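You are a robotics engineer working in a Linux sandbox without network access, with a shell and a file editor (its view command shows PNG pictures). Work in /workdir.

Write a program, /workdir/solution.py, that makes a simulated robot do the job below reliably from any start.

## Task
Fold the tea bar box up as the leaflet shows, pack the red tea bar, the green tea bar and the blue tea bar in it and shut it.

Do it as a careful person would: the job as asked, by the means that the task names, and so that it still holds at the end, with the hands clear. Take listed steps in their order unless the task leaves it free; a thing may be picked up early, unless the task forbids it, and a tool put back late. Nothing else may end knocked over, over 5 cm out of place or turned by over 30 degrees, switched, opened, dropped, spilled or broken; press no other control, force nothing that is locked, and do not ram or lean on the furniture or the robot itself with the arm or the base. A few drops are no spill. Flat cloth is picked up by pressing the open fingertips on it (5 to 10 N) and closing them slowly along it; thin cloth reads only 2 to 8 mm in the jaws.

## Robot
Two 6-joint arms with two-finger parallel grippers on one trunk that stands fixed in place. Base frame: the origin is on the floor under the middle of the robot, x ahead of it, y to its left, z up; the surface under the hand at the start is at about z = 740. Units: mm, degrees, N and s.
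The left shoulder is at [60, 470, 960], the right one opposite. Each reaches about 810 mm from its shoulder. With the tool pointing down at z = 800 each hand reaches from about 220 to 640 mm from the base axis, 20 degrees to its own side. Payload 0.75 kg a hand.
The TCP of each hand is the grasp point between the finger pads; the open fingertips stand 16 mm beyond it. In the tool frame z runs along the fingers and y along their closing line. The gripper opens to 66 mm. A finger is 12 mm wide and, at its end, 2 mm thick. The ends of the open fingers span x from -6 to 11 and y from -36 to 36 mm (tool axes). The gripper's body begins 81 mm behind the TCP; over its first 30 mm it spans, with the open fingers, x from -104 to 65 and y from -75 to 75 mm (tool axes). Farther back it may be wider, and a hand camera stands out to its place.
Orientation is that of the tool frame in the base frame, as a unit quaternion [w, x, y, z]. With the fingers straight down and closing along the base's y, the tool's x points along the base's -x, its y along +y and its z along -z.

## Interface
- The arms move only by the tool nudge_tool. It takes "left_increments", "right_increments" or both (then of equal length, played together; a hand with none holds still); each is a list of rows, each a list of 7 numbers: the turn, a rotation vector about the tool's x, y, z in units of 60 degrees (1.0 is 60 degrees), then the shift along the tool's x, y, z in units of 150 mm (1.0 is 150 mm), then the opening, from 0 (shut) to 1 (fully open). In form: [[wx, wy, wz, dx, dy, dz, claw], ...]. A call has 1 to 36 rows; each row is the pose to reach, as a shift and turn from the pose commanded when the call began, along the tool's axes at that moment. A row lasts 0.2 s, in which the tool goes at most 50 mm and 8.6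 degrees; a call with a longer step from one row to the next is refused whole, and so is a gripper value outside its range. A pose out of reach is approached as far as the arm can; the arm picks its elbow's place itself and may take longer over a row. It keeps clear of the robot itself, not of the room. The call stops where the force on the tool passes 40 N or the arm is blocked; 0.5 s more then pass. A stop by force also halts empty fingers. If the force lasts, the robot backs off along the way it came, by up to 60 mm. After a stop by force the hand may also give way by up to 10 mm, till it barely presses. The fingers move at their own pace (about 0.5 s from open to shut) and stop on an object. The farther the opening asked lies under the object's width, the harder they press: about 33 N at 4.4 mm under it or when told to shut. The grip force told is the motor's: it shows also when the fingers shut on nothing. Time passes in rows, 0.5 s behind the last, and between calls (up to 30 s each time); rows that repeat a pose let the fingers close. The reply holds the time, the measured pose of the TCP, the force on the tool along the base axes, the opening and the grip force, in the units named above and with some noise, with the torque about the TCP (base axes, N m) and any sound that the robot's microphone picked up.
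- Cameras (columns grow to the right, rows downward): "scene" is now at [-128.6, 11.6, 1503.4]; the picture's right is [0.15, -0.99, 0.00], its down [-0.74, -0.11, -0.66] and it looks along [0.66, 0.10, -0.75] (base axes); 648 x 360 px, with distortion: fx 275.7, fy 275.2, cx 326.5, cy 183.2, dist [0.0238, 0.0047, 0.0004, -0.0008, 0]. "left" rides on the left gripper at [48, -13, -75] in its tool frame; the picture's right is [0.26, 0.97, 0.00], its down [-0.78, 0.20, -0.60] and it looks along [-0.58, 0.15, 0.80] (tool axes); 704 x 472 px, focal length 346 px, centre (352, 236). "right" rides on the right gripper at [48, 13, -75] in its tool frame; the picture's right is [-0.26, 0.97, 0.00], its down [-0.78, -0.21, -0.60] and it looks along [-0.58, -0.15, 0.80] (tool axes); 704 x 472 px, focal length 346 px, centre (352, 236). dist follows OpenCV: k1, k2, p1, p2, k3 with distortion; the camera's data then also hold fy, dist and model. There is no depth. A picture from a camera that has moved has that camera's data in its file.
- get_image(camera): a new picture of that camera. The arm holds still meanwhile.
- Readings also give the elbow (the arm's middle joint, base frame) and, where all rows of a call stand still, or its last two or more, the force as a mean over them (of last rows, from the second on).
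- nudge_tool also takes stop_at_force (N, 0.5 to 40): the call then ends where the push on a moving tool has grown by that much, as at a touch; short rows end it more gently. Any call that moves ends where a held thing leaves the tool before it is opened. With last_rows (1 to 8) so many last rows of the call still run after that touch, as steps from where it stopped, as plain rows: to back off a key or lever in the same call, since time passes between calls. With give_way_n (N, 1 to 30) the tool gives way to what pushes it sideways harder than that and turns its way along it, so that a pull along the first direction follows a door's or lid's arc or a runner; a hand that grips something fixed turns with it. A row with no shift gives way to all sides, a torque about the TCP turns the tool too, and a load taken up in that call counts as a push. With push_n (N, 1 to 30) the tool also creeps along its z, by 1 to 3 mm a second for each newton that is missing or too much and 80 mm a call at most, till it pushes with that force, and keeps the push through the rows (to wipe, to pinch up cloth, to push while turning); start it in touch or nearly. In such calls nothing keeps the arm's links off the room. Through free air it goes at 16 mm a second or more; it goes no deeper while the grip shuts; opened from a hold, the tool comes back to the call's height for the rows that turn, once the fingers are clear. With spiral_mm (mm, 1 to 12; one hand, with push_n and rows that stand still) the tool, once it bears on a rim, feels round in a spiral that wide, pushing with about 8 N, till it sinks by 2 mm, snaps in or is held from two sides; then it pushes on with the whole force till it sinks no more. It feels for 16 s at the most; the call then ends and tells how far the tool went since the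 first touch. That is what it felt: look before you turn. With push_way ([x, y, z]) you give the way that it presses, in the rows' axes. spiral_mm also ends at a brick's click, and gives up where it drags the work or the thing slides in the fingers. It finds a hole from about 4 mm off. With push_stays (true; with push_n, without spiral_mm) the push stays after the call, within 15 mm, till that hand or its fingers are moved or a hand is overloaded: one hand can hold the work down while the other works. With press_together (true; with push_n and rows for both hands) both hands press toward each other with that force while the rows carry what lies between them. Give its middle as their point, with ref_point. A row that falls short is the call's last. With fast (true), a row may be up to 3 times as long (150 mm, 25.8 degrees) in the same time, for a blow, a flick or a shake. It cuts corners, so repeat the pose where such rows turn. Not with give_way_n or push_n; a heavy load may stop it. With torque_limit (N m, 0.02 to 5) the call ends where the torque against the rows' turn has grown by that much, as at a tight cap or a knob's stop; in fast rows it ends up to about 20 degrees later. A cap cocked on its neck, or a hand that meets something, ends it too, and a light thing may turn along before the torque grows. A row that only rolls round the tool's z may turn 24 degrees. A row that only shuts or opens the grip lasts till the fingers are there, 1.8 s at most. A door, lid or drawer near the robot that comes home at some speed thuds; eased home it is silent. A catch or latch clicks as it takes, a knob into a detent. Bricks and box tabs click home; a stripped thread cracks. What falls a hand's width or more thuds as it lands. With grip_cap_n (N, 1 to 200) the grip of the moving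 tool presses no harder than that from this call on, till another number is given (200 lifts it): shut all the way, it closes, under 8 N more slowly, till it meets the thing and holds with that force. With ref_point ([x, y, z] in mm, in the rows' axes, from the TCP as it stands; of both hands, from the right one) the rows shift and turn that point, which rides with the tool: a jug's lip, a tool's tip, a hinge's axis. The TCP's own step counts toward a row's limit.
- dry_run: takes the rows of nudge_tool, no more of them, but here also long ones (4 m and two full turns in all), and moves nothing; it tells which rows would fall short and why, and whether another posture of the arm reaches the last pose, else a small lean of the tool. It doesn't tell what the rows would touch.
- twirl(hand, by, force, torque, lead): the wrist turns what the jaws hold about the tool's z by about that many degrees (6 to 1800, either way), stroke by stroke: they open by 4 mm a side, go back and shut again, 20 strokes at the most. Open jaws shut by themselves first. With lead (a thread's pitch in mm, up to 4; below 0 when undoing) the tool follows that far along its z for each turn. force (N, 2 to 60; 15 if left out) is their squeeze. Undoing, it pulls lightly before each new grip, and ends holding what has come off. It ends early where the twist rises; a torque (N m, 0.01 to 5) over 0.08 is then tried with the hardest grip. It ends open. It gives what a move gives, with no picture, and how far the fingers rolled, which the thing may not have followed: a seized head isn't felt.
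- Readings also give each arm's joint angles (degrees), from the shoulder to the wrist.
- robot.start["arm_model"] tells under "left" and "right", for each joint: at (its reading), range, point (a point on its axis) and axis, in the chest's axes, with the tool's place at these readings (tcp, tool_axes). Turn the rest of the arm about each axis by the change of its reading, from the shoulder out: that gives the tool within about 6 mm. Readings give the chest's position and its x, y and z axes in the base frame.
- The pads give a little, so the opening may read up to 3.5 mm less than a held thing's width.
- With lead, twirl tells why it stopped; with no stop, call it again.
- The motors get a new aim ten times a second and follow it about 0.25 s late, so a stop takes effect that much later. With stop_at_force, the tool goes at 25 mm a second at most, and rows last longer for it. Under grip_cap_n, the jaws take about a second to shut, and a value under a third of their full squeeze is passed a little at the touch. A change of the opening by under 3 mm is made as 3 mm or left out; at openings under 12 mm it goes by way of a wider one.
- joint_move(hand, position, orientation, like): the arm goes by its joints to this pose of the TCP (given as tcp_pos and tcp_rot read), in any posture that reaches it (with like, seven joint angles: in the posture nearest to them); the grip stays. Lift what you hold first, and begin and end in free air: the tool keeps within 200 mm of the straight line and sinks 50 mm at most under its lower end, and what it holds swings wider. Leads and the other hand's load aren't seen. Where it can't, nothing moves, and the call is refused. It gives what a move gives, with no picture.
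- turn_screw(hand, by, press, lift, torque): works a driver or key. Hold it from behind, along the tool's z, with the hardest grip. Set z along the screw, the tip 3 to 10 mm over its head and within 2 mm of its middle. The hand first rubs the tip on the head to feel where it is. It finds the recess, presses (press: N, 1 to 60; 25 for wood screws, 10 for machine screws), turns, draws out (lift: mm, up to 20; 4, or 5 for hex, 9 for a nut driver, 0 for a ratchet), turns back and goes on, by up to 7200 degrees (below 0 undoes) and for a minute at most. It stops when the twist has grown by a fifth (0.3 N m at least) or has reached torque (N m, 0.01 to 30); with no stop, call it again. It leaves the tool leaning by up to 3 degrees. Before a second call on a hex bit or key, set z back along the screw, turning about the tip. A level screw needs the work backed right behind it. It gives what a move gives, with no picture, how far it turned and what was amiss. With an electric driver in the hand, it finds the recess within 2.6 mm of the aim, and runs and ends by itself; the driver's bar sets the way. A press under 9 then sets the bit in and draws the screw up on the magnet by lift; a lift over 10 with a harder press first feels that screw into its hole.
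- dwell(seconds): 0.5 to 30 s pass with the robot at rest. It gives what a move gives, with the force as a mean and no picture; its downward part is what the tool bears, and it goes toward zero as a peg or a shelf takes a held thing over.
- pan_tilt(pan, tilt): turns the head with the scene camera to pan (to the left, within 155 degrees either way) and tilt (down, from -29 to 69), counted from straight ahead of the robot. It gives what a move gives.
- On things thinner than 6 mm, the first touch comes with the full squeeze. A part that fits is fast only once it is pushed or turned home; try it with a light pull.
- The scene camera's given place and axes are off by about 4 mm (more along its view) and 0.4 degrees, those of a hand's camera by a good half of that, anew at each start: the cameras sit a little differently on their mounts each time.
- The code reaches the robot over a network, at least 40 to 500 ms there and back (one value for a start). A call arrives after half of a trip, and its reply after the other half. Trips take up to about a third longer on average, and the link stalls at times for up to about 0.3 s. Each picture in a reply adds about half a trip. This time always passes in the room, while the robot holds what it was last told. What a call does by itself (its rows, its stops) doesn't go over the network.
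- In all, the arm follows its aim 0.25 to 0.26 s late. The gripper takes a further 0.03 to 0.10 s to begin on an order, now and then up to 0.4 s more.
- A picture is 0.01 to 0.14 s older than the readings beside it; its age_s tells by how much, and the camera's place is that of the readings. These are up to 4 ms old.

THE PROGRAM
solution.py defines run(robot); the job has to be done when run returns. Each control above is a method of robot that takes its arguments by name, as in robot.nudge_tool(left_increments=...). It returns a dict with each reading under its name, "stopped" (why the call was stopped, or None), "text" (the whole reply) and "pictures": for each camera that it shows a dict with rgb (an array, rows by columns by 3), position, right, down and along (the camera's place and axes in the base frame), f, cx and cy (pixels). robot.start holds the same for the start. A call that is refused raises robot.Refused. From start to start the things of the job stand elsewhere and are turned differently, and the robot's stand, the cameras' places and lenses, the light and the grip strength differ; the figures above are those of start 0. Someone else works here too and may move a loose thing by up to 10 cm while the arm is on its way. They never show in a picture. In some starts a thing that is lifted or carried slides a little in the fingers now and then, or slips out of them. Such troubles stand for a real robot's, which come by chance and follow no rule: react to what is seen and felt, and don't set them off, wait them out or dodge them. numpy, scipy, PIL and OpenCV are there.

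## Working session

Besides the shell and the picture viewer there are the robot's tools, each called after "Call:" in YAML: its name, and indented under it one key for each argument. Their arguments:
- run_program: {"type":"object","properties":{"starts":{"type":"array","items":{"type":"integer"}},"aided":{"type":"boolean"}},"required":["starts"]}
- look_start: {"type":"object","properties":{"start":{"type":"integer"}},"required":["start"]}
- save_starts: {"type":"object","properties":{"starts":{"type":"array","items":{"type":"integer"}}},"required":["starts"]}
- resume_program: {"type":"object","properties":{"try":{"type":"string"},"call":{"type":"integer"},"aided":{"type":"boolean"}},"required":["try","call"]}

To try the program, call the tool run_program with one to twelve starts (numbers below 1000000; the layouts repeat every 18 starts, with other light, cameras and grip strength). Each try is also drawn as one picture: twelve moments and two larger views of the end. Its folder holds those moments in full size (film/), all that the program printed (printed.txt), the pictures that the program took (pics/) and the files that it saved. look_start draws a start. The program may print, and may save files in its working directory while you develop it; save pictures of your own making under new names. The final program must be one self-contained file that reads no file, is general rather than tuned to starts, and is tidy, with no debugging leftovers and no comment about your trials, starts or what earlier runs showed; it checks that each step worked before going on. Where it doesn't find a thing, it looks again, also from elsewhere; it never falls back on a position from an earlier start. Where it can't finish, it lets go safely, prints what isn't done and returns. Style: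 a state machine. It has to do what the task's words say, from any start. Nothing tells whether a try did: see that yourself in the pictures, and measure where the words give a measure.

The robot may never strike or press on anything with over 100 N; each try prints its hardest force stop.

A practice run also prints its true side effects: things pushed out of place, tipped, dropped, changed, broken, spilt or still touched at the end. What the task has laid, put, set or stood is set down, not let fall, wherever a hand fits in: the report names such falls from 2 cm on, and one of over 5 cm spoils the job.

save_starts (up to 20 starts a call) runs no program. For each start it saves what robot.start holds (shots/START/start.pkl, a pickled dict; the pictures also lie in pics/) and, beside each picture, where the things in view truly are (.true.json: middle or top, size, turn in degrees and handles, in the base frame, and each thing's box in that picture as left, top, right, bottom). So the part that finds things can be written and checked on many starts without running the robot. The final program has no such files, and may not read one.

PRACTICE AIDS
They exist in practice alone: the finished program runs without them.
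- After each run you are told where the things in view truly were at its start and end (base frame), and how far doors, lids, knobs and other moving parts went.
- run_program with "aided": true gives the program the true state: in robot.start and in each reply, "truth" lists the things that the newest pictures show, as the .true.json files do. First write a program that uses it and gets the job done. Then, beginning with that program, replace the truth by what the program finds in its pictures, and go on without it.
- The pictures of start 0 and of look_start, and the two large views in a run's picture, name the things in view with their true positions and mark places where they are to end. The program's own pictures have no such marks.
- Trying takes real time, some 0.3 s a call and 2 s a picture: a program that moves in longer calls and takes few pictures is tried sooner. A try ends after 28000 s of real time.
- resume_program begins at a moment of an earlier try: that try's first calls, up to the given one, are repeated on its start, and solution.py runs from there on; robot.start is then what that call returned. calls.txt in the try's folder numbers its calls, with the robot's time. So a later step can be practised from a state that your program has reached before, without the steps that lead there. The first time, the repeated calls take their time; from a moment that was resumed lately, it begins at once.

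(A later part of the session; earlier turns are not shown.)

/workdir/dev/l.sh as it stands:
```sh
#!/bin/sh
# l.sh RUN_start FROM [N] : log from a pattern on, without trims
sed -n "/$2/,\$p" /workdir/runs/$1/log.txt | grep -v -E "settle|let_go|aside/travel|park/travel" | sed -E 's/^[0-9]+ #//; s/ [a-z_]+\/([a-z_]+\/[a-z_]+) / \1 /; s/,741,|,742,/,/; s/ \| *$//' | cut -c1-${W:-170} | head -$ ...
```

```bash
cd /workdir; sed -n 1,330p src/e_job.py
```

```text
# ------------------------------------------------------------------ the job

CLOSING = {"left": -X, "right": X}
PARKED = {"left": Pose([280, 400, 980], leaning(-X)), "right": Pose([290, -350, 970], leaning(X))}
SURVEY_VIEWS = {"left": [(X, 330, 330, 190), (Y, 280, 200, 170), (-X, 300, 150, 170)],
                "right": [(-X, 330, -170, 190), (Y, 300, -50, 170), (X, 330, 0, 170)]}
CLOSE_VIEWS = {"left": [(Y, -60, 230, 90, 30), (-X, 0, 150, 90, 25), (-X, 70, 50, 80, 12), (-X, -70, 30, 80, 0)],
               "right": [(Y, -60, -120, 80, -25), (X, -40, -30, 80, -25), (X, 60, -50, 80, -25), (X, -20, 60, 80, -28)]}
FRONT, BACK = ("front wall", "wall top", "inner wall"), ("back wall", "lid")
SLOTS = {"red": -50.0, "green": 50.0, "blue": 0.0}
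WALL_Y, LID_Y = 52.0, -50.0  # where the box is put for the work on its walls and on its lid


def angle_path(keys, step):
    """Sets of angles through the given ones, evenly spaced by their sum."""
    keys = np.array(keys, float)
    sums = keys.sum(1)
    return [vec(*(np.interp(total, sums, column) for column in keys.T))
            for total in np.linspace(sums[0], sums[-1], int((sums[-1] - sums[0]) / step) + 2)]


class Job:
    """The state machine. A state's method does its step, checks it and names the next state, or raises Trouble."""

    def __init__(self, robot):
        self.robot = robot
        self.hands = Hands(robot)
        self.arms = self.hands.arms
        self.eyes = Eyes(robot, self.arms)
        self.box = None
        self.room = None
        self.holding = None
        self.failures = Counter()

    def run(self, state="survey"):
        while state != "done":
            try:
                state = getattr(self, state)()
            except (Trouble, self.robot.Refused) as trouble:
                print(f"{state}: {trouble}")
                self.failures[state] += 1
                self.let_go()
                if self.failures[state] > 4:
                    print(f"Not done: {state} and what follows.")
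                    return
        print("The box is folded, packed and shut.")

    # ---- states

    def survey(self):
        """Finds the blank and the room on the table, and calibrates the arms on it."""
        for hand in HANDS:
            self.hands.jump(hand, PARKED[hand])
        self.robot.pan_tilt(pan=0, tilt=HEAD_TILT)
        self.box, scene = self.eyes.find_blank()
        views = [scene]
        for hand in HANDS:
            for closing, x, y, height in SURVEY_VIEWS[hand]:
                self.hands.travel(hand, Pose([x, y, TABLE_Z + height], leaning(closing)), opening=FULL_OPENING)
                views.append(self.eyes.look(hand))
            self.park(hand)
        self.eyes.calibrate(self.box, views)
        self.hands.clutter = clutter_in(scene)
        ahead = (self.hands.clutter > 0) & (abs(PLAN[..., 1] - 160) < 220)
        self.room = max(PLAN[ahead][:, 0].min(initial=700), 490)
        return "clear_table"

    def clear_table(self):
        """Slides the bars out of the place where the box is folded."""
        limit = max(535, (self.box.pose @ vec(131.5, -126, 0))[0] + 25)
        for _ in range(8):
            self.park("right")
            view = self.eyes.look("scene")
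            bars = [self.find_bar(colour, view) for colour in SLOTS]
            bars = [bar for bar in bars if bar.corners[:, 1].max() > CLEAR_Y and bar.corners[:, 0].min() < limit]
            if not bars:
                return "place_blank"
            self.slide_bar(view, *bars)
        raise Trouble("bars still lie in the way")

    def place_blank(self):
        """Slides the blank to where both hands reach all of it, and calibrates the arms there."""
        self.eyes.inspect(self.box)
        self.place_for("far side")
        views = []
        for hand in HANDS:
            for closing, x, y, height, lean in CLOSE_VIEWS[hand]:
                self.hands.travel(hand, self.box.pose @ Pose([x, y, height], leaning(closing, 0, lean)),
                                  opening=FULL_OPENING)
                views.append(self.eyes.look(hand))
            self.aside(hand)
        self.eyes.calibrate(self.box, views + [self.eyes.look("scene")])
        return "sides"

    def sides(self):
        for name in ("far side", "near side"):
            if self.box.angles[name] < 80:
                self.hold_for(name, "right", -18, lean=32, opening=64, force=27)
                self.fold_up(name, 34, -X, 45, 159 + 4 * self.failures["sides"], lean=12)
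                ears = [name.replace("side", ear) for ear in ("front ear", "back ear")]
                self.box.angles.update({name: 89, ears[0]: -33, ears[1]: -33})
                self.check_fold(name, 80, "left", ears)
        return "front_ears"

    def front_ears(self):
        for name in ("near front ear", "far front ear"):
            if self.box.angles[name] < 68:
                self.hold_for(name, "left", 100, lean=25, opening=60, force=24)
                self.fold_ear("right", name, 152, 44)
                self.box.angles[name] = 82
                self.check_fold(name, 68, "right")
        return "back_ears"

    def back_ears(self):
        for name in ("far back ear", "near back ear"):
            if self.box.angles[name] < 80:
                self.hold_for(name, "right", -104, lean=8, opening=60, force=24)
                self.fold_ear("left", name, 172, 40)
                self.box.angles[name] = 93
                self.check_fold(name, 80, "left")
        return "front_wall"

    def front_wall(self):
        """Raises the front wall, rolls it over the ears and clicks its tabs into the base."""
        self.hold_for("front wall", "left", 30, lean=38, opening=0, force=24)
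        across = Across(self.box.crease("front wall", -47), Y)
        self.raise_front(across)
        self.roll_front(across)
        self.box.angles.update(zip(FRONT, (90, 85, 95)))
        self.eyes.inspect(self.box, FRONT[:1], ["right"])
        if not self.hands.clicks or self.box.angles["front wall"] < 80:
            raise Trouble("the tabs have not clicked home")
        return "wings"

    def wings(self):
        for name in ("near wing", "far wing"):
            if self.box.angles[name] < 85:
                self.hold_for(name, "right", 144, lean=28, opening=64, force=27)
                self.fold_up(name, 25, -X, 37, 178, lean=14)
                self.box.angles[name] = 98
                self.check_fold(name, 85, "left")
        return "flap"

    def flap(self):
        """Creases the flap only so far that it will spring against the front wall and keep the lid shut."""
        self.hold_for("flap", "right", 144, lean=28, opening=64, force=27)
        self.fold_up("flap", 0, Y, 37, 120, tilts=(-5, -20))
        self.box.angles["flap"] = 52
        self.check_fold("flap", 38, "left")
        return "back_wall"

    def back_wall(self):
        self.hold_for("back wall", "right", -22, lean=12, opening=30, force=26)
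        if sum(self.box.angles[name] for name in BACK) < 16:
            self.lift_lid()
            self.box.angles.update(zip(BACK, (13, 13)))
            self.eyes.inspect(self.box, BACK)
        self.raise_back()
        self.box.angles.update(zip(BACK, (41, 15)))
        self.check_fold("back wall", 30, None, ["lid"])
        return "pack"

    def pack(self):
        self.release()
        self.park("left")
        for colour in SLOTS:
            for _ in range(6):
                self.park("right")
                view = self.eyes.inspect(self.box)[0]
                bar = self.find_bar(colour, view)
                if self.is_packed(bar):
                    break
                if self.grip_for(bar) is None:
                    self.slide_bar(view, bar)
                elif self.take(bar):
                    self.put_in(bar)
            else:
                raise Trouble(f"the {colour} bar is not in the box")
        return "shut"

    def shut(self):
        self.eyes.inspect(self.box, BACK)
        self.tuck_lid()
        self.box.angles.update(zip(BACK + ("flap",), (89, 91, 88)))
        for hand in HANDS:
            self.aside(hand)
        self.hands.note(self.robot.dwell(seconds=3))
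        self.eyes.inspect(self.box, BACK)
        if sum(self.box.angles[name] for name in BACK) < 170:
            raise Trouble("the lid has not stayed shut")
        return "done"

    # ---- getting ready for a step

    def park(self, hand):
        if np.linalg.norm(self.arms[hand].target.p - PARKED[hand].p) > 20:
            self.hands.travel(hand, PARKED[hand], opening=FULL_OPENING)

    def aside(self, hand):
        pose = Pose([0, 290, 170], leaning(-X, 0, 10)) if hand == "left" else Pose([0, -240, 150], leaning(X, 0, -10))
        pose = self.box.pose @ pose
        if self.hands.awkwardness(hand, pose) == np.inf:
            self.park(hand)
        elif np.linalg.norm(self.arms[hand].target.p - pose.p) > 100:
            self.hands.travel(hand, pose)

    def release(self):
        """Lifts the hand that holds the box down."""
        if self.holding:
            self.hands.lift(self.holding[0], 85)
        self.holding = None

    def let_go(self):
        """Gets both hands free and out of the way."""
        holder, self.hands.holder, self.holding = self.hands.holder, None, None
        try:
            for hand in sorted(HANDS, key=lambda name: name == holder):
                arm = self.arms[hand]
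                arm.push, arm.strain = np.zeros(3), np.zeros(6)
                self.hands.play(hand, [arm.pose] * 2, min(arm.width + 8, FULL_OPENING), grip_cap_n=200)
                self.hands.lift(hand, 110)
            for hand in HANDS:
                self.park(hand)
        except (Trouble, self.robot.Refused) as trouble:
            print(f"While letting go: {trouble}")

    def place_for(self, name):
        """Slides the box to where the hands have room for a panel, between the platform and the leaflet."""
        on_lid = name in ("near wing", "far wing", "flap", "back wall")
        low, high = (354, self.room - 134) if on_lid else (330, self.room - 148) if "far" in name else (368, 999)
        high = min(high, 388, self.room - 120)
        goal = vec(np.clip(378, low + 4, max(low + 4, high - 6)), LID_Y if on_lid else WALL_Y, 0)
        for _ in range(4):
            x, y, yaw = self.box.place
            if low <= x <= max(high, low + 10) and abs(y - goal[1]) < 12 and abs(yaw) < 5:
                return
            self.slide_box(goal)
            self.eyes.inspect(self.box)
        raise Trouble("the box does not slide to its place")

    def slide_box(self, goal):
        """Turning the box takes both hands; one is enough to shift it, or to bring it within reach of both."""
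        def path(hand, *spots):
            return self.hands.drag_path(hand, self.box, [vec(x, y, CARD) for x, y in spots], goal, 60)

        self.release()
        flat = self.box.angles["front wall"] < 20
        paths = {"left": path("left", (0, 183)), "right": path("right", (0, -95 if flat else -15))}
        if abs(self.box.place[2]) < 4 or None in paths.values():
            goal = vec(*goal[:2], self.box.place[2])
            paths = {"left": path("left", (0, 40), (50, 40)) if flat else path("left", (0, 5))}
        for hand in HANDS:
            self.aside(hand)
        self.hands.drag(paths, 60, 14 if len(paths) == 1 else 11)
        self.box.place[:] = goal
        for hand in paths:
            self.aside(hand)

    def hold_for(self, name, hand, y, lean, opening, force):
        """Places the box for the work on a panel and holds it down with one hand."""
        self.place_for(name)
        if self.holding != (hand, y):
            self.release()
            self.aside(HANDS[hand == "left"])
            touch = fingertip(vec(0, y, CARD), Z, leaning(CLOSING[hand], 0, self.arms[hand].side * lean), opening)
            self.holding, place = (hand, y), self.box.place.copy()
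            self.hands.press(hand, self.box.pose @ touch, force, opening, 80)
            self.hands.holder = hand
            self.eyes.inspect(self.box)
            if np.linalg.norm(self.box.place - place) > 10:
                raise Trouble("the box has moved")

    def check_fold(self, name, least, hand, others=()):
        self.eyes.inspect(self.box, [name, *others], [hand] if hand else [])
        if self.box.angles[name] < least:
            raise Trouble(f"the {name} stands at {self.box.angles[name]:.0f} degrees only")

    def detour(self, pose):
        """A way for the left hand to a pose that keeps it clear of the right hand."""
        now = self.arms["left"].target
        if np.linalg.norm(now.p - pose.p) < 100 or now.p[2] > TABLE_Z + 160:
            return []
        return [blend(now, pose, 0.5).shifted(45 * Y + 40 * Z)]

    # ---- folding

    def fold_up(self, name, y, closing, length, final, tilts=(-6, -6), lean=0.0):
        """With the left hand, levers a panel off the table and bends it to `final`, so that it springs back upright."""
        hands, box = self.hands, self.box
        flat = box.angles[name] < 10
        if flat:
            across = Across(box.crease(name, y * PANELS[name].outward[0]), closing)
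            via = self.detour(across((length, 0), 0))
            hands.play("left", hands.lever("left", across, length, 40, 16, tilts[0], FULL_OPENING, via))
            box.angles[name] = 14
            self.check_fold(name, 8, "left")
        across, first = Across(box.crease(name, y * PANELS[name].outward[0]), closing), box.angles[name]

        def edge(a):
            return length * heading(a) + CARD / 2 * (heading(a - 90) + [0, 1])

        def opening(a):
            return np.interp(a, [40, 105], [FULL_OPENING, 22])

        def behind(a, squeeze):
            tilt = np.interp(a, [40, 125], tilts)
            below = np.interp(a, [35, 70], [min(edge(first)[1] - 2, 9), 9])
            point = edge(a) - below * heading(max(a, 86 + tilt)) - squeeze * heading(max(a - 90, 0))
            return across(point, tilt, opening(a), True, np.interp(a, [40, 110], [0, lean]))

        if flat:
            hands.go("left", behind(first, -9), behind(first, -6), mm=10)
        else:
            hands.approach("left", behind(first, -8), opening(first), via=self.detour(behind(first, -8)))
        angles = np.linspace(first, 120, 11)
        hands.play("left", [behind(first, 0)] + [behind(a, np.interp(a, [60, 120], [5, 2])) for a in angles],
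                   [opening(first)] * 2 + [opening(a) for a in angles[:-1]])
        if final > 120:
            hands.follow("left", [behind(a, 0) for a in np.linspace(120, final, 7)[1:]], 22, within=1.5, limit=26)
        back = [behind(a, -2) for a in np.linspace(final, max(0.57 * final + 1.5, 95), 5)]
        hands.play("left", back + between(back[-1], back[-1].shifted(60 * Z + 10 * across.out), 20, 8))

    def fold_ear(self, hand, name, final, radius):
        """Sweeps an ear inward with one finger, then squeezes it toward its side between both."""
        panel, height = PANELS[name], 17
        side = PANELS[panel.parent]
        inward, along = -side.outward, panel.outward
        outer, axes = -np.sign(CLOSING[hand] @ inward), leaning(CLOSING[hand], 0, 24 * along[1])
```

```bash
cd /workdir; sed -n 331,600p src/e_job.py; cat dev/wrap.py dev/seen.py; cat /tmp/t8.py
```

```text
        hinge = vec(side.hinge[0], panel.hinge[1], height) - inward * height * cos(self.box.angles[panel.parent])

        def behind(a, opening, finger, clear=0.0, r=radius):
            normal = along * sin(a) - inward * cos(a)
            point = hinge + r * (along * cos(a) + inward * sin(a)) + normal * (CARD / 2 + clear)
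            return self.box.pose @ fingertip(point, normal, axes, opening, finger), opening

        def astride(a, gap, clear=0.0):
            return behind(a, min(FULL_OPENING, radius * sin(a) + CARD / 2 * (1 - cos(a)) + gap), -outer, clear)

        def play(rows):
            self.hands.play(hand, [pose for pose, _ in rows + rows[-1:]], [opening for _, opening in rows[:1] + rows])

        angle = self.box.angles[name]
        first = np.clip(angle, 0, 30)
        start = behind(first, 50, outer, 10 - 58 * sin(min(angle, 0)))[0]
        self.hands.approach(hand, start, 50, 55 * Z, self.detour(start) if hand == "left" else ())
        play([(pose, 50) for pose in between(start, behind(first, 50, outer)[0], 15, 8)]
             + [behind(a, np.interp(a, [10, 70], [50, 22]), outer) for a in np.linspace(first, 102, 8)[1:]]
             + [behind(102, opening, outer, 0, 34) for opening in (10, 0)])
        play([behind(84, opening, -outer, 0, 34) for opening in (0, 14, 28, 42, 56)]
             + [astride(a, np.interp(a, [90, 130, final], [13, 4, 0])) for a in np.linspace(96, final, 8)]
             + [astride(final, 0)])
        back = [astride(a, np.interp(a, [110, final], [20, 8]), 3) for a in np.linspace(final, 0.57 * final - 16.5, 6)]
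        last, opening = back[-1]
        play(back + [(pose, opening) for pose in between(last, last.shifted(70 * Z), 35, 8)])

    def raise_front(self, across):
        """Levers the front wall off the table by its edge, then gets under it and stands it up."""
        hands, box, tilt = self.hands, self.box, -38
        if sum(box.angles[name] for name in FRONT) < 8:
            hands.play("right", hands.lever("right", across, 96.9, 42, 13, -14, 30))
            box.angles.update(zip(FRONT, (12, 3, 3)))
            self.eyes.inspect(box, FRONT[:1], ["right"])
        first = vec(*(box.angles[name] for name in FRONT))
        if first.sum() < 6:
            raise Trouble("the front wall still lies flat")
        low = min(box.profile(FRONT, first, -168.5)[1] - 3, 20)

        def behind(angles, squeeze):
            total = angles.sum()
            below = np.interp(total, [first.sum(), max(60, first.sum() + 1)], [low, 16])
            return across(box.profile(FRONT, angles, -168.5) - below * heading(max(total, 115 + tilt))
                          + (2 - squeeze) * heading(max(total - 90, 0)), tilt, np.interp(total, [85, 110], [0, 66]))

        hands.go("right", behind(first, -8), mm=12, opening=0)
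        path = angle_path([first, (92, max(first[1], 0) + 7, max(first[2], 0) + 4)], 9)
        hands.play("right", [behind(first, 0)] + [behind(a, np.interp(a.sum(), [40, 80], [5, 2])) for a in path],
                   [0] + [np.interp(a.sum(), [85, 110], [0, 66]) for a in path])
        box.angles.update(zip(FRONT, path[-1]))

    def roll_front(self, across):
        """With the jaws astride the standing front wall, bends its inner part over and down till the tabs click."""
        hands, box, arm = self.hands, self.box, self.arms["right"]

        def astride(angles):
            total = angles.sum()
            point = box.profile(FRONT, angles, -123.4 - np.interp(total, [130, 205], [31, 38]), -1)
            tilt = np.interp(total, [130, 184, 212], [-38, -22, 0])
            opening = min(FULL_OPENING, (CARD / 2 + np.interp(total, [150, 180], [30, 0]) - point[0]) / cos(tilt))
            return across(point, tilt, opening), opening

        def pinch(opening, height):
            return across((CARD / 2 - opening, height), 2, opening)

        path = angle_path([[box.angles[name] for name in FRONT], (92, 50, 42), (90, 68, 57)], 7)[1:]
        poses, openings = zip(*map(astride, path))
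        hands.follow("right", list(poses), openings, chunk=4)
        deep = (39, 20), (37, 14), (34, 9), (32, 6)
        hands.follow("right", [pinch(*key) for key in deep], [key[0] for key in deep], chunk=2, within=1.5, limit=16)
        hands.clicks = 0
        hands.play("right", [pinch(opening, 8) for opening in (29, 26, 23, 20, 17, 14, 10, 10, 10, 10)],
                   (29, 26, 23, 20, 14, 8, 0, 0, 0, 0))
        for force in (10, 16):
            if hands.clicks < 2:
                arm.push = -force * Z
                hands.play("right", [pinch(10, height) for height in (6, 4, 3, 3, 3)], 0, grip_cap_n=7)
        arm.push = np.zeros(3)
        hands.play("right", [pinch(12, 4)] * 3 + [pinch(16, height) for height in (10, 30, 60, 90)], 22, grip_cap_n=200)

    def lift_lid(self):
        """Lifts the lid by a wing and eases it back, which leaves room for a finger under it."""
        hands, box, arm = self.hands, self.box, self.arms["left"]

        def at(angles):
            axes = box.pose.R @ turn(X * (0.9 * angles.sum() - 25)) @ leaning(-X, 14)
            point = box.panel_poses(dict(zip(BACK, angles)))["lid"] @ vec(-78, 190, 17)
            return Pose(point - axes @ vec(PAD_X, 0, TIP), axes)

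        first, top = vec(*(box.angles[name] for name in BACK)), (49.6, 12.4)
        hands.approach("left", at(first), 30)
        hands.play("left", [arm.target] * 4, 0, grip_cap_n=10)
        hands.play("left", [at(a) for a in angle_path([first, top], 7)])
        hands.play("left", [at(a) for a in angle_path([(22, max(first[1], 1)), top], 9)[::-1]])
        away = arm.target.shifted(-60 * arm.target.R[:, 2])
        hands.play("left", [arm.target] * 2 + between(arm.target, away, 30, 8), 30, grip_cap_n=200)

    def behind_lid(self, angles, below, squeeze):
        """The pose in which the shut left hand lies against the lid's outside, that far from its free edge."""
        total, tilt = sum(angles), -45
        point = self.box.profile(BACK, angles, 250.7) - below * heading(max(total, 115 + tilt))
        return Across(self.box.crease("back wall"), Y)(point + (2 - squeeze) * heading(max(total - 90, 0)), tilt)

    def raise_back(self):
        """Pushes the lid up from below, then slides down its outside to stand the back wall against the ears."""
        hands, arm, out = self.hands, self.arms["left"], self.box.pose.R @ Y
        first = [self.box.angles[name] for name in BACK]
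        start = self.behind_lid(first, 20, -10)
        hands.approach("left", start.shifted(60 * out + 30 * Z), 0, 80 * Z, within=5)
        hands.go("left", start, mm=20)
        hands.play("left", [self.behind_lid(a, 20, 2) for a in angle_path([first, (54, 41)], 8)])
        below, wall, lid = np.array([(20, 54, 41), (72, 66, 39), (108, 76, 32), (136, 90, 17)]).T
        poses = [self.behind_lid((np.interp(b, below, wall), np.interp(b, below, lid)), b, 1)
                 for b in np.linspace(20, 136, 9)]
        hands.play("left", poses[:5])
        hands.follow("left", poses[5:], 0, chunk=4)
        hands.go("left", *(arm.target.shifted(y * out + z * Z) for y, z in ((30, 8), (110, 60), (170, 160))), mm=20)

    def tuck_lid(self):
        """The left hand swings the lid over and presses it shut, while the right one guides the flap in."""
        hands, box, left, right = self.hands, self.box, self.arms["left"], self.arms["right"]
        first, out = [box.angles[name] for name in BACK], box.pose.R @ Y

        def front(y, z):
            return box.pose @ fingertip(vec(0, y, z), -Y, leaning(Y, 0, -50))

        def lid(angle, wall=90):
            return self.behind_lid((wall, angle), 30, 1)

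        hands.approach("right", front(-73, 32), 0, 35 * (Z - out))
        start = self.behind_lid(first, 30, -10)
        hands.approach("left", start.shifted(50 * out + 10 * Z), 0, 50 * Z, within=5)
        hands.go("left", start, mm=20)
        hands.play("left", [lid(b, a) for a, b in angle_path([first, (80, first[1] + 8), (90, 45), (90, 67)], 8)])
        hands.go("right", front(-105, 35), front(-105, 80), front(-86, 88), free=True)
        right.push = 3 * out
        hands.go("right", front(-72, 76), front(-62, 66), mm=5)
        hands.go("right", front(-56, 64), mm=3)
        for angle, z in ((72, 56.5), (76, 54), (80, 54)):
            hands.send({"left": left.steps([lid(angle)] * 2, [0] * 2), "right": right.steps([front(-57, z)] * 2, [0] * 2)})
        hands.go("right", front(-52, 54), mm=2)
        right.push = np.zeros(3)
        hands.go("right", front(-100, 58), mm=10)
        for angle in (84, 88, 92):
            hands.go("left", lid(angle), mm=4)
        hands.go("left", left.target.shifted(18 * Z), mm=3)
        hands.go("left", left.target.shifted(60 * (out + Z)))

    # ---- the bars

    def find_bar(self, colour, view):
        """Finds a bar in a view of the scene or, failing that, from elsewhere."""
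        def views():
            yield view
            for closing, x, y in ((Y, 280, -200), (-Y, 400, -200), (-X, 380, -150), (X, 380, -50)):
                self.hands.travel("right", Pose([x, y, TABLE_Z + 220], leaning(closing)), opening=FULL_OPENING)
                yield self.eyes.look("right")

        bar = self.eyes.find_bar(colour, views())
        if bar is None:
            raise Trouble(f"the {colour} bar is not to be seen")
        return bar

    def slide_bar(self, view, *bars):
        """Slides the one of these bars that has the freest way to a place where it can be taken."""
        plans = [free_spot(view, bar, self.arms["right"].points[1]) for bar in bars]
        best = np.argmin([cost for cost, _ in plans])
        spots = [vec(x, 0, BAR[2]) for x in (0, 24, -24)]
        try:
            self.hands.drag({"right": self.hands.drag_path("right", bars[best], spots, plans[best][1], 18)}, 18, 8)
        except Trouble as trouble:
            print(f"sliding the {bars[best].colour} bar: {trouble}")
            self.hands.lift("right")

    def is_packed(self, bar):
        x, y, _ = abs(self.box.pose.inverse() @ bar.corners).max(0)
        return x < 80 and y < 62

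    def grip_for(self, bar):
        """The easiest pose that grips a bar across its middle, or None."""
        depth = 12 if SLOTS[bar.colour] else 9
        grips = []
        for yaw in (0, 180):
            for lean in (0, 12, -12, 24, -24):
                axes = turn(Z * yaw) @ leaning(Y, lean)
                point = Z * (BAR[2] - depth + 0.5 * PAD_HALF_WIDTH * abs(sin(lean)))
                pose = bar.pose @ Pose(point - axes @ vec(PAD_X, 0, TIP), axes)
                stations = pose, pose.shifted(80 * Z), self.set_down_pose(bar, pose).shifted(56 * Z)
                cost = max(self.hands.awkwardness("right", station) for station in stations)
                grips.append((cost + abs(lean), pose))
        cost, pose = min(grips, key=lambda grip: grip[0])
        return pose if cost < 32 else None

    def take(self, bar):
        """Looks at a bar from close by and grips it; returns whether it is in the jaws."""
        hands, arm, grip = self.hands, self.arms["right"], self.grip_for(bar)
        hands.travel("right", grip.shifted(-75 * grip.R[:, 2]), opening=FULL_OPENING)
        if adjust([(self.eyes.look("right"), bar)], place_unknowns(bar, 10), (14, 8, 4, 3)) < 14:
            return False
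        grip = self.grip_for(bar) or grip
        try:
            hands.approach("right", grip, 58, -30 * grip.R[:, 2], within=1.3)
        except Trouble as trouble:
            print(f"taking the {bar.colour} bar: {trouble}")
        else:
            hands.play("right", [grip] * 2, 0, grip_cap_n=10)
            if abs(arm.width - BAR[1]) < 5:
                return True
        hands.play("right", [grip] * 2, 58, grip_cap_n=200)
        hands.lift("right")
        return False

    def set_down_pose(self, bar, grip):
        """The pose that holds a bar so gripped just over its place; beside a side, the hand leans away from it."""
        x, held = SLOTS[bar.colour], bar.pose.inverse() @ grip
        lean = -9 * np.sign(x)
        middle = vec(x, 4, CARD + 1 + BAR[1] / 2 * abs(sin(lean)))
        poses = [self.box.pose @ Pose(middle, turn(Y * lean) @ turn(Z * yaw)) @ held for yaw in (90, -90)]
        return max(poses, key=lambda pose: pose.R[:, 1] @ X)

    def put_in(self, bar):
        """Carries the gripped bar low over the table, lifts it over the front wall and sets it down in its place."""
        hands, arm, x = self.hands, self.arms["right"], SLOTS[bar.colour]
        pose = self.set_down_pose(bar, arm.pose)
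        above = pose.shifted(self.box.pose.R @ turn(-9 * np.sign(x) * Y) @ (55 * Z))
        gate = pose.shifted(self.box.pose.R @ vec(-x, -160, 0))
        height = 30 if (self.box.pose.inverse() @ bar.corners)[:, 1].max() < -90 else 58
        lifted = arm.target.shifted(height * Z)
        near = blend(pose, above, 0.1)
        held = hands.go("right", lifted, mm=10) \
            and hands.go("right", Pose([*gate.p[:2], lifted.p[2]], lifted.R)) \
            and hands.play("right", hands.route("right", gate.shifted(26 * Z))) \
            and hands.go("right", gate.shifted(56 * Z), above, free=True)
        if held:
            hands.settle("right", 1.5)
            held = hands.play("right", between(above, near, 15, 8) + between(near, pose, 3, 8))
        hands.play("right", [arm.target] * 2, min(arm.width + 5.5, 50), grip_cap_n=200)
        if held:
            hands.go("right", above)
        else:
            print(f"The {bar.colour} bar has slipped out of the jaws.")
        hands.lift("right", 90)


def run(robot):
    Job(robot).run()

# ---------------- development wrapper: logging only
import pickle, sys, traceback
from scipy.optimize import least_squares
np.set_printoptions(precision=1, suppress=True, linewidth=200)
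LOG=open('log.txt','w'); JQ=open('jq.txt','w')
def log(*a): print(*a,file=LOG,flush=True)
NM={'left side':'near side','right side':'far side','left front ear':'near front ear','right front ear':'far front ear','left back ear':'near back ear','right back ear':'far back ear','left lid wing':'near wing','right lid wing':'far wing','lid flap':'flap'}
def short(k): return ''.join(w[0] for w in k.split()).upper()+('g' if 'wing' in k else '')
def truth(r): return {NM.get(n,n):t for t in r.get('truth',[]) for n in [t['name'].replace('tea bar box ','')]}
def true_place(T):
    K=[k for k in ('near side','far side','front wall','back wall') if k in T]; b=T['tea bar box']; c=np.array(b['centre'],float)
    A=np.array([(0,0)]+[PANELS[k].hinge for k in K],float); B=np.array([c[:2]]+[T[k]['pivot'][:2] for k in K])
    return least_squares(lambda x:np.r_[((A@turn(Z*x[2])[:2,:2].T+x[:2])-B).ravel(),x[2]-b['yaw']],[c[0],c[1],b['yaw']]).x
def iv(v): return '('+','.join(f'{x:.0f}' if abs(x)>=.5 else '0' for x in v)+')'
RANGE=[[-175.0, 175.0], [-104.0, 70.0], [0.0, 0.0], [2.0, 178.0], [-175.0, 175.0], [-105.0, 126.0], [-175.0, 175.0]]
class Counted:
    def __init__(s,robot):
        s.r=robot; s.n=0; s.Refused=robot.Refused; s.start=dict(robot.start); s.start.setdefault('arm_model',{h:{'range':RANGE} for h in HANDS}); s.last=s.start; s.scene=s.start
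        if STATE:
            d=pickle.loads(STATE); s.start={**d['reading'],**s.start,'pictures':dict.fromkeys(('scene',*HANDS),dict(position=[0,0,0],right=X,down=Y,along=Z))}; s.last=s.scene=s.start
    def __getattr__(s,k):
        def f(**a):
            s.n+=1; t=s.last.get('time',0); s.last=getattr(s.r,k)(**a); s.last.setdefault('time',t)
            if a.get('camera')=='scene': s.scene=s.last
            return s.last
        return f
J=[None]; LAST={}; SEEN=[]
def where():
    f=sys._getframe(2); out=[]
    while f:
        n=f.f_code.co_name
        if n not in('play','go','send','w_send','report','run','w_state','<module>','w_inspect') and f.f_globals is globals(): out.append(n)
        f=f.f_back
    return '/'.join(out[:3][::-1])
def changes(r):
    T=truth(r); s=''
    for k in PANELS:
        if k in T and abs(T[k]['now']-LAST.get(k,0))>=1.5: LAST[k]=T[k]['now']; s+=f" {short(k)}={LAST[k]:.0f}"
    if 'tea bar box' in T:
        b=T['tea bar box']; p=vec(*b['centre'],b['yaw'],b['tilt'] or 0)
        if abs(p-LAST.get('box',0)).max()>=2: LAST['box']=p; s+=' box'+iv(p)
    for t in r.get('truth',[]):
        if t['name']=='tea bar':
            p=vec(*t['centre'],t['yaw'],t['tilt'] or 0)
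            if not any(abs(p-o).max()<3 for o in LAST.setdefault('bars',[])): LAST['bars'].append(p); s+=' bar'+iv(p)
    return s
_send=Mover.send
def w_send(self,steps,**o):
    n=self.robot.n; q0={h:self.arms[h].q.copy() for h in steps}
    try: return _send(self,steps,**o)
    finally: report(self,steps,q0)
def report(self,steps,q0):
    job=J[0]; r=self.reply; s=''; stop=r['stopped']
    inv=job.box.pose.inverse() if job.box else Pose()
    for h,a in self.arms.items():
        if h in steps or 'lever' in where(): s+=f" {h[0].upper()}{iv(inv@(a.pose@(TIP*Z)))} e{iv(inv.R@a.miss)} F{iv(inv.R@a.force)} w{a.width:.0f}"
    if 'settle' in where() or where().endswith('approach'):
        for h in steps: a=self.arms[h]; print('JQ',self.robot.n,h,where().endswith('settle'),*np.round(np.r_[a.q-a.aim,a.q-q0[h],a.way,a.lag.ravel(),a.q],3),file=JQ,flush=True)
    extra=[l for l in r['text'].split('\n') if any(k in l for k in('sound','short','hear','click','slip'))]
    log(f"{r['time']:.0f} #{self.robot.n} {where()}{s} |{changes(r)}",f'STOP {stop[:90]}' if stop else '',*extra)
Mover.send=w_send
def compare(box,tag):
    r=J[0].robot.scene; T=truth(r); s=''
    if 'tea bar box' in T: s+=' err'+str(box.place-true_place(T))
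    for k,v in box.angles.items():
        t=T[k]['now'] if k in T else None
        if abs(v)>2 or t and abs(t)>2: s+=f" {short(k)}={v:.0f}"+(f"/{t:.0f}" if t is not None else '')
    log(f"{J[0].robot.last['time']:.0f} #{J[0].robot.n} SEE {tag} {box.place}{s}")
_inspect=Eyes.inspect
def w_inspect(self,box,folds=(),hands=()):
    before=(box.place.copy(),dict(box.angles)); n=self.robot.n
    try: views=_inspect(self,box,folds,hands)
    finally: compare(box,where())
    T=truth(self.robot.scene)
    SEEN.append(dict(n=n,before=before,after=(box.place.copy(),dict(box.angles)),folds=list(folds),truth=self.robot.scene.get('truth'),views=[(name,v.pose.p,v.pose.R,v.focal,v.centre,v.distortion,v.camera.tint) for name,v in zip(('scene',*hands),views)]))
    pickle.dump(SEEN,open('seen.pkl','wb'))
    return views
Eyes.inspect=w_inspect
_cal=Eyes.calibrate
def w_cal(self,box,views):
    try: _cal(self,box,views)
    finally:
        compare(box,'calibrate'); blank=Box(box.place)
        for h,c in self.cameras.items():
            m=[abs(misses([v.trace(blank,5)])) for v in views if v.camera is c]
            log('  CAL',h,c.arm.offset if c.arm else '',c.mount,[(int((x<1.5).sum()),len(x),round(float(np.mean(np.minimum(x,2))),2)) for x in m if len(x)])
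Eyes.calibrate=w_cal
_fb=Eyes.find_bar
def w_fb(self,colour,views):
    bar=_fb(self,colour,views); B=[t for t in self.robot.last.get('truth',[]) if t['name']=='tea bar']; s=''
    if bar and B:
        t=min(B,key=lambda t:np.hypot(*(bar.place[:2]-t['centre'][:2]))); e=bar.place-[*t['centre'][:2],t['yaw']]; e[2]=(e[2]+90)%180-90; s='err'+iv(e)
    log(f'  BAR {colour}',bar and iv(bar.place),bar and 'in box '+iv(J[0].box.pose.inverse()@bar.pose.p),s); return bar
Eyes.find_bar=w_fb
_print=print
def print(*a,**k):
    _print(*a,**k)
    if 'file' not in k: _print('!!',*a,file=LOG,flush=True)
class Stop(Exception): pass
ARM=('adrift','lag','way','opening','push','strain','aim','offset')
def wrap_state(name):
    f=getattr(Job,name)
    def w_state(s):
        log(f"{s.robot.last['time']:.0f} #{s.robot.n} STATE {name}")
        if s.box: pickle.dump(dict(state=name,holder=s.hands.holder,n=s.robot.n,arms={h:({k:getattr(a,k) for k in ARM},a.command.p,a.command.R) for h,a in s.arms.items()},reading={k:v for k,v in s.hands.reply.items() if k not in('pictures','truth')},cams={k:(c.mount,c.tint,c.seat and (c.seat.p,c.seat.R)) for k,c in s.eyes.cameras.items()},box=(s.box.place,s.box.angles),clutter=np.packbits(s.hands.clutter),job={k:v for k,v in s.__dict__.items() if k not in('robot','hands','arms','eyes','box')}),open(f'state{s.robot.n}.pkl','wb'))
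        if name==STOP or s.failures[name]>=MAXFAIL: raise Stop
        return f(s)
    setattr(Job,name,w_state)
for _n in('survey','clear_table','place_blank','sides','front_ears','back_ears','front_wall','wings','flap','back_wall','pack','shut'): wrap_state(_n)
def run(robot):
    s=J[0]=Job(Counted(robot)); state='survey'
    if STATE:
        d=pickle.loads(STATE); state=d['state']; s.robot.n=d['n']; s.hands.holder=d['holder']; s.box=Box(*d['box']); s.__dict__.update(d['job'])
        s.hands.clutter=np.unpackbits(d['clutter'])[:s.hands.clutter.size].reshape(s.hands.clutter.shape)
        for h,(a,p,R) in d['arms'].items(): s.arms[h].__dict__.update(a,command=Pose(p,R))
        for k,(m,t,e) in d['cams'].items(): c=s.eyes.cameras[k]; c.mount,c.tint,c.seat=m,t,e and Pose(*e)
    try: s.run(state)
    except Stop: pass
    except Exception: log('!! CRASH',traceback.format_exc())
    log(f"{s.robot.last['time']:.0f} #{s.robot.n} END")
    compare(s.box,'end') if s.box and s.eyes.look('scene') else 0
exec(open('/workdir/dev/lib.py').read())
from PIL import Image
NM={'left side':'near side','right side':'far side','left front ear':'near front ear','right front ear':'far front ear','left back ear':'near back ear','right back ear':'far back ear','left lid wing':'near wing','right lid wing':'far wing','lid flap':'flap'}
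class Fixed(View):
    pose=None
    def __init__(s,name,p,R,focal,centre,dist,tint,rgb):
        s.name=name; s.camera=type('C',(),dict(arm=name!='scene' or None,tint=tint))(); s.pose=Pose(p,R); s.focal,s.centre,s.distortion,s.rgb=focal,centre,dist,rgb
        s.sort(cv2.GaussianBlur(rgb.astype(np.float32),(0,0),.9 if name!='scene' else .6)+4)
def load(run):
    """entries of seen.pkl with their pictures"""
    d=f'/workdir/runs/{run}'; S=pickle.load(open(d+'/seen.pkl','rb'))
    calls=[l.split() for l in open(d+'/calls.txt')]; gi=[int(c[0]) for c in calls if c[3]=='get_image']
    pics=[f for f in sorted(glob.glob(d+'/pics/*.png'),key=lambda f:int(f.split('/')[-1].split('_')[0])) if not f.split('/')[-1].startswith('000')]
    gi=gi[len(gi)-len(pics):]
    import re
    now={}; hist=[]
    for l in open(d+'/log.txt'):
        m=re.match(r'\d+ #(\d+) ',l)
        if not m: continue
        for k,v in (re.findall(r' ([A-Z]+g?)=-?\d+/(-?\d+)',l) if ' SEE ' in l else re.findall(r' ([A-Z]+g?)=(-?\d+)',l)): now[k]=float(v)
        hist.append((int(m[1]),dict(now)))
    short=lambda k:''.join(w[0] for w in k.split()).upper()+('g' if 'wing' in k else '')
    for e in S:
        e['files']=[pics[gi.index(e['n']+1+i)] for i in range(len(e['views']))]
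        h=[a for n,a in hist if n<=e['n']+len(e['views'])]; h=h[-1] if h else {}
        e['true']={k:h.get(short(k),0.) for k in list(PANELS)[1:]}
        for t in e['truth'] or []:
            k=t['name'].replace('tea bar box ',''); k=NM.get(k,k)
            if k in e['true']: e['true'][k]=t['now']
    return S
def views(e): return [Fixed(*v,np.array(Image.open(f).convert('RGB'))) for v,f in zip(e['views'],e['files'])]
def wire(v,box,col,o,scale=1):
    for fr,ol in zip(box.frames(),box.shape.outlines):
        cv2.polylines(o,[np.round((v.pixels(fr@(ol+1.5*Z))+.5)*scale*8-4).clip(-30000,30000).astype(np.int32)],True,col,1,cv2.LINE_AA,3)
    return o
def show(es,draw=True):
    ims=[]
    for e in es:
        for v in views(e):
            sc=3 if v.name=='scene' else 1; o=cv2.resize(v.rgb,None,fx=sc,fy=sc,interpolation=cv2.INTER_CUBIC); b=Box(*e['after'])
            if draw: wire(v,b,(255,0,255),o,sc)
            if sc>1:
                c=(v.pixels(b.pose@vec(0,50,0))*sc).astype(int); x,y=np.clip(c[0]-352,0,o.shape[1]-704),np.clip(c[1]-236,0,o.shape[0]-472); o=o[y:y+472,x:x+704]
            ims.append(o)
    return ims
if __name__=='__main__' and len(sys.argv)>2 and sys.argv[0].endswith('seen.py'):
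    S=load(sys.argv[1]); es=[min(S,key=lambda e:abs(e['n']+1-abs(int(n)))) for n in sys.argv[2:]]
    grid(sum((show([e],n[0]!='-') for e,n in zip(es,sys.argv[2:])),[]),2)
exec(open('/workdir/dev/seen.py').read())
S=load('060_start3'); ims=[]
for n,names in((159,['near side','near front ear']),(183,['far side','far back ear']),(191,['near side','near back ear']),(167,['far side','far front ear'])):
    e=min(S,key=lambda e:abs(e['n']+2-n)); b=Box(e['after'][0],e['true']); P=b.panel_poses()
    for v in views(e):
      for k in names:
        s=PANELS[k].hinge[0]/abs(PANELS[k].hinge[0]); y=np.arange(-68,68,.25) if 'side' in k else (np.arange(68,120,.25)*np.sign(PANELS[k].hinge[1]))
        g=np.stack(np.meshgrid([s*(131.5 if 'side' in k else 130)],y,np.arange(-4,7,.25),indexing='ij'),-1)[0].transpose(1,0,2)
        ims.append(sample(v.rgb,v.pixels(P[k]@g)).astype('u1'))
        L=sample(v.light,v.pixels(P[k]@g))[22]; F=abs(np.fft.rfft((L-L.mean())*np.hanning(len(L)),8192)); f=np.fft.rfftfreq(8192,.25); F[f<1/25]=0; print(n,v.name,k,round(1/f[F.argmax()],1),round(F.max()/len(L)*4/L.mean(),2))
grid(ims,2)
```

```bash
cd /workdir; W=170 dev/l.sh 060_start3 "STATE sides" 62; echo ----; W=170 dev/l.sh 060_start3 "STATE front_wall" 30
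```

```text
77 STATE sides
78 press/approach R(1,-17,12) e(1,3,2) F(-2,-2,1) w66
81 hold_for/press R(2,-19,3) e(2,1,-1) F(1,3,19) w66
82 hold_for/press R(2,-19,3) e(2,1,-1) F(2,3,25) w66
83 SEE sides/hold_for [382.4  59.   -2.5] err[ 1.   1.4 -0.3]
84 press/approach L(101,35,7) e(-3,-1,-2) F(-1,0,0) w66 R(1,-19,3) e(2,1,-1) F(3,4,27) w66
86 lever/press L(106,37,3) e(1,0,0) F(2,-1,13) w66 R(1,-19,3) e(2,1,-1) F(3,4,23) w66
87 fold_up/lever L(96,36,4) e(-3,-1,-4) F(16,-2,-1) w66 R(1,-20,3) e(1,1,-1) F(-5,4,26) w66
88 lever/rise L(91,39,17) e(-3,2,-9) F(16,-2,-3) w66 R(0,-20,4) e(0,0,-1) F(-6,0,27) w66 | FS=16 box(378,57,0,0) 
89 lever/rise L(55,19,18) e(-33,-18,-23) F(3,-4,-1) w66 R(-1,-20,4) e(0,0,-1) F(-2,3,23) w66 | FS=6 
90 sides/fold_up L(105,38,19) e(0,2,-2) F(-5,3,1) w66 R(-1,-20,3) e(0,0,-1) F(1,2,27) w66
92 SEE fold_up/check_fold [378.3  58.6  -0.5] err[ 1.5  0.8 -0.5] FS=3/6
!! sides: the far side stands at 3 degrees only
98 STATE sides
100 press/approach R(2,-18,11) e(2,2,2) F(0,-1,2) w66
103 hold_for/press R(1,-20,4) e(1,0,-1) F(2,4,18) w66
104 hold_for/press R(1,-20,4) e(1,0,-1) F(1,4,24) w66
105 SEE sides/hold_for [378.4  58.7  -0.5] err[ 1.6  0.9 -0.5] FS=3/6
106 press/approach L(105,35,10) e(0,-2,1) F(0,-1,1) w66 R(1,-21,4) e(1,0,-1) F(1,1,27) w66
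107 lever/press L(104,36,3) e(-1,-1,0) F(-5,1,14) w65 R(1,-21,4) e(1,0,-1) F(2,3,24) w66
108 fold_up/lever L(96,34,5) e(-3,-2,-4) F(16,-3,1) w66 R(0,-21,4) e(1,0,-1) F(-6,1,27) w66
109 lever/rise L(92,35,19) e(-2,-1,-7) F(15,-3,-2) w66 R(0,-21,4) e(1,0,-1) F(-5,0,28) w66 | FS=26 box(376,57,0,0) 
110 lever/rise L(86,35,29) e(-2,-1,-11) F(14,-5,3) w66 R(0,-21,4) e(0,0,-1) F(-3,0,28) w66 | FS=40 
111 sides/fold_up L(105,38,19) e(0,1,-1) F(-5,4,1) w66 R(0,-21,4) e(0,0,-1) F(0,1,27) w66 | FS=16 
113 SEE fold_up/check_fold [377.4  58.1  -0. ] err[ 1.6  0.3 -0.8] FS=16/16
114 sides/fold_up L(104,38,5) e(2,1,-2) F(3,-2,0) w66
115 sides/fold_up L(68,41,34) e(11,5,0) F(6,-3,0) w23 | FS=103 
116 fold_up/follow L(61,42,32) e(13,5,5) F(6,-1,3) w23 | FS=118 
117 follow/insist L(56,42,28) e(7,5,1) F(6,0,4) w23 | FS=129 
118 follow/insist L(55,42,28) e(7,5,2) F(7,2,2) w23
119 follow/insist L(55,42,29) e(6,5,2) F(7,2,3) w24
120 fold_up/follow L(55,40,26) e(14,3,11) F(8,4,14) w23 | FS=131 
121 follow/insist L(53,40,25) e(12,3,9) F(10,4,19) w23 | FS=136 FBE=-2 
122 follow/insist L(52,40,24) e(11,3,8) F(9,6,20) w23 | FS=138 FBE=-6 
123 follow/insist L(51,40,22) e(9,3,7) F(11,7,24) w24 | FS=141 FBE=-13 
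124 sides/fold_up L(81,38,92) e(-1,2,-8) F(0,0,-1) w22 | FBE=-17 
126 SEE sides/check_fold [377.5  58.3   0.3] err[ 1.7  0.5 -0.4] FS=127/142 FFE=-33 FBE=-52/-17
127 press/approach L(-106,33,9) e(-2,-3,0) F(-1,-1,1) w66 R(-1,-20,4) e(-1,0,-1) F(-2,-2,30) w64
129 lever/press L(-104,38,5) e(1,1,1) F(-3,4,20) w66 R(0,-20,4) e(-1,0,-1) F(-1,0,28) w64
130 lever/press L(-104,38,5) e(1,1,1) F(-1,4,17) w66 R(0,-20,4) e(-1,0,-1) F(-2,0,29) w64
131 fold_up/lever L(-99,36,6) e(0,-1,-3) F(-15,3,-2) w66 R(0,-20,4) e(-1,0,-1) F(6,-1,30) w64
132 lever/rise L(-96,36,20) e(-1,0,-4) F(-15,2,-2) w66 R(0,-20,4) e(0,-1,-1) F(6,1,28) w64 | NS=19 
133 lever/rise L(-93,37,27) e(-5,0,-10) F(-12,-1,-0) w66 R(0,-20,4) e(0,-1,-1) F(4,0,26) w64 | NS=30 FS=84 FBE=-4 
134 sides/fold_up L(-103,40,19) e(2,3,-2) F(0,-1,1) w66 R(1,-20,4) e(0,-1,-1) F(0,1,26) w65 | NS=9 
136 SEE fold_up/check_fold [377.3  58.9  -0. ] err[ 0.9  1.3 -0.4] NS=11/9 FS=127/84 FFE=-33 FBE=-52/-4
137 sides/fold_up L(-102,37,6) e(1,0,0) F(-1,2,1) w66
138 sides/fold_up L(-65,34,35) e(-7,-3,1) F(-6,3,4) w22 | NS=107 box(379,57,-1,0) 
139 fold_up/follow L(-52,34,28) e(-4,-3,1) F(-3,3,4) w22 | NS=132 
140 follow/insist L(-51,34,27) e(-3,-3,0) F(-4,2,5) w22 | NS=135 
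141 follow/insist L(-50,34,27) e(-2,-3,0) F(-6,-1,2) w23 | NFE=-2 NBE=-2 
142 follow/insist L(-50,34,27) e(-2,-3,0) F(-6,-1,2) w22
143 fold_up/follow L(-47,33,23) e(-5,-3,8) F(-12,7,20) w23 | NS=144 NFE=-19 NBE=-19 
144 follow/insist L(-44,33,19) e(-2,-3,4) F(-12,7,20) w23 | NS=153 NFE=-48 NBE=-48 
145 follow/insist L(-42,33,16) e(0,-3,1) F(-15,4,23) w23 | NS=159 NFE=-71 NBE=-73 
146 sides/fold_up L(-80,37,97) e(2,0,-3) F(0,0,-2) w22 | NS=88 NFE=-35 NBE=-36 
148 SEE sides/check_fold [375.9  57.8  -2. ] err[-3.1  1.6 -1.2] NS=114/88 NFE=-37/-35 NBE=-40/-36 FS=128/84 FFE=-33 FBE=-52/-4
148 STATE front_ears
149 release/lift R(3,-21,83) e(0,-2,-2) F(1,-1,-1) w66
151 press/approach L(0,104,9) e(0,1,0) F(-2,1,1) w60
152 hold_for/press L(1,104,4) e(1,1,-1) F(0,0,23) w60
153 SEE front_ears/hold_for [378.8  57.8  -1.4] err[-0.4  1.8 -0.6] NS=113/88 NFE=-38 NBE=-41/-36 FS=127/84 FFE=-33 FBE=-53/-4
154 fold_ear/approach R(-101,-114,16) e(1,1,0) F(-1,-1,1) w50
----
191 STATE front_wall
192 release/lift R(2,-106,85) e(1,-3,0) F(0,0,-2) w59
194 press/approach L(0,32,10) e(0,0,0) F(-1,2,1) w0
195 hold_for/press L(1,31,5) e(1,-1,0) F(0,-1,20) w0
196 hold_for/press L(1,31,5) e(1,-1,-1) F(0,2,24) w0
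197 SEE front_wall/hold_for [386.3  54.3  -2.9] err[ 0.5  1.9 -0.6] NS=111/84 NFE=82/82 NBE=93/94 FS=127/84 FFE=82/65 FBE=93/38
198 press/approach L(1,32,5) e(1,0,0) F(1,-2,23) w0 R(-42,-158,12) e(3,2,2) F(-1,0,0) w30
201 lever/press L(1,32,5) e(1,0,0) F(2,-2,21) w0 R(-47,-163,4) e(-3,-3,0) F(-2,-5,18) w30
202 lever/press L(1,32,5) e(1,0,0) F(1,-1,21) w0 R(-47,-164,4) e(-3,-4,0) F(-5,-6,15) w30
203 raise_front/lever L(1,32,5) e(1,0,0) F(0,8,25) w0 R(-47,-153,6) e(-3,0,-4) F(-2,-12,-3) w32
204 lever/rise L(1,32,5) e(1,0,0) F(1,4,23) w0 R(-48,-134,55) e(-3,12,7) F(0,-6,0) w31 | FW=10 WT=29 IW=15 
205 raise_front/lever L(1,32,5) e(1,0,0) F(2,-3,23) w0 R(-45,-160,43) e(0,0,-1) F(1,1,-0) w30 | FW=0 WT=7 IW=-2 
206 press/approach L(1,32,5) e(1,0,0) F(2,-4,21) w0 R(-45,-161,10) e(0,-1,1) F(0,0,1) w30
207 lever/press L(1,32,5) e(1,0,0) F(3,-3,20) w0 R(-46,-161,4) e(-1,-1,0) F(-1,-1,14) w29
208 raise_front/lever L(1,32,5) e(1,0,0) F(1,4,22) w0 R(-44,-144,15) e(0,10,6) F(1,-5,-2) w31 | FW=4 WT=17 IW=6 
209 raise_front/lever L(1,32,5) e(1,0,0) F(3,-1,23) w0 R(-43,-160,42) e(2,0,-2) F(2,1,-2) w30 | FW=0 WT=10 IW=1 
210 press/approach L(1,32,5) e(1,0,0) F(3,-3,21) w0 R(-43,-162,7) e(1,-2,-2) F(-1,0,2) w30
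211 lever/press L(1,32,5) e(1,0,0) F(3,-3,20) w0 R(-43,-160,4) e(2,0,0) F(0,1,9) w29
212 lever/press L(1,32,5) e(1,0,0) F(3,-5,21) w0 R(-43,-160,4) e(2,0,0) F(0,-1,16) w29
213 raise_front/lever L(1,32,5) e(1,0,0) F(2,6,22) w0 R(-46,-137,18) e(-1,17,9) F(1,-4,-1) w31 | FW=7 WT=20 IW=8 
214 raise_front/lever L(1,32,5) e(1,0,-1) F(1,0,22) w0 R(-43,-160,43) e(2,0,-1) F(2,1,-1) w30 | FW=-0 WT=9 IW=1 
!! front_wall: the finger slips off the panel's edge
220 STATE front_wall
222 press/approach L(1,30,11) e(1,-1,1) F(-2,0,1) w0
223 hold_for/press L(1,30,5) e(1,-2,0) F(2,-4,17) w0
224 hold_for/press L(1,30,5) e(1,-2,0) F(4,-4,23) w0
225 SEE front_wall/hold_for [386.6  54.2  -2.9] err[ 0.8  1.8 -0.5] WT=0/9 NS=111/84 NFE=82/82 NBE=93/94 FS=127/84 FFE=82/65 FBE=93/39
226 press/approach L(0,31,5) e(1,-1,0) F(2,-3,23) w0 R(-44,-158,10) e(0,2,1) F(0,1,1) w30
227 lever/press L(0,31,5) e(1,-1,0) F(3,-4,21) w0 R(-45,-159,4) e(-1,1,0) F(-2,-2,16) w30
228 raise_front/lever L(0,31,5) e(0,-1,0) F(1,2,25) w0 R(-45,-143,15) e(-1,10,6) F(-1,-5,-0) w31 | FW=4 WT=18 IW=6 
```

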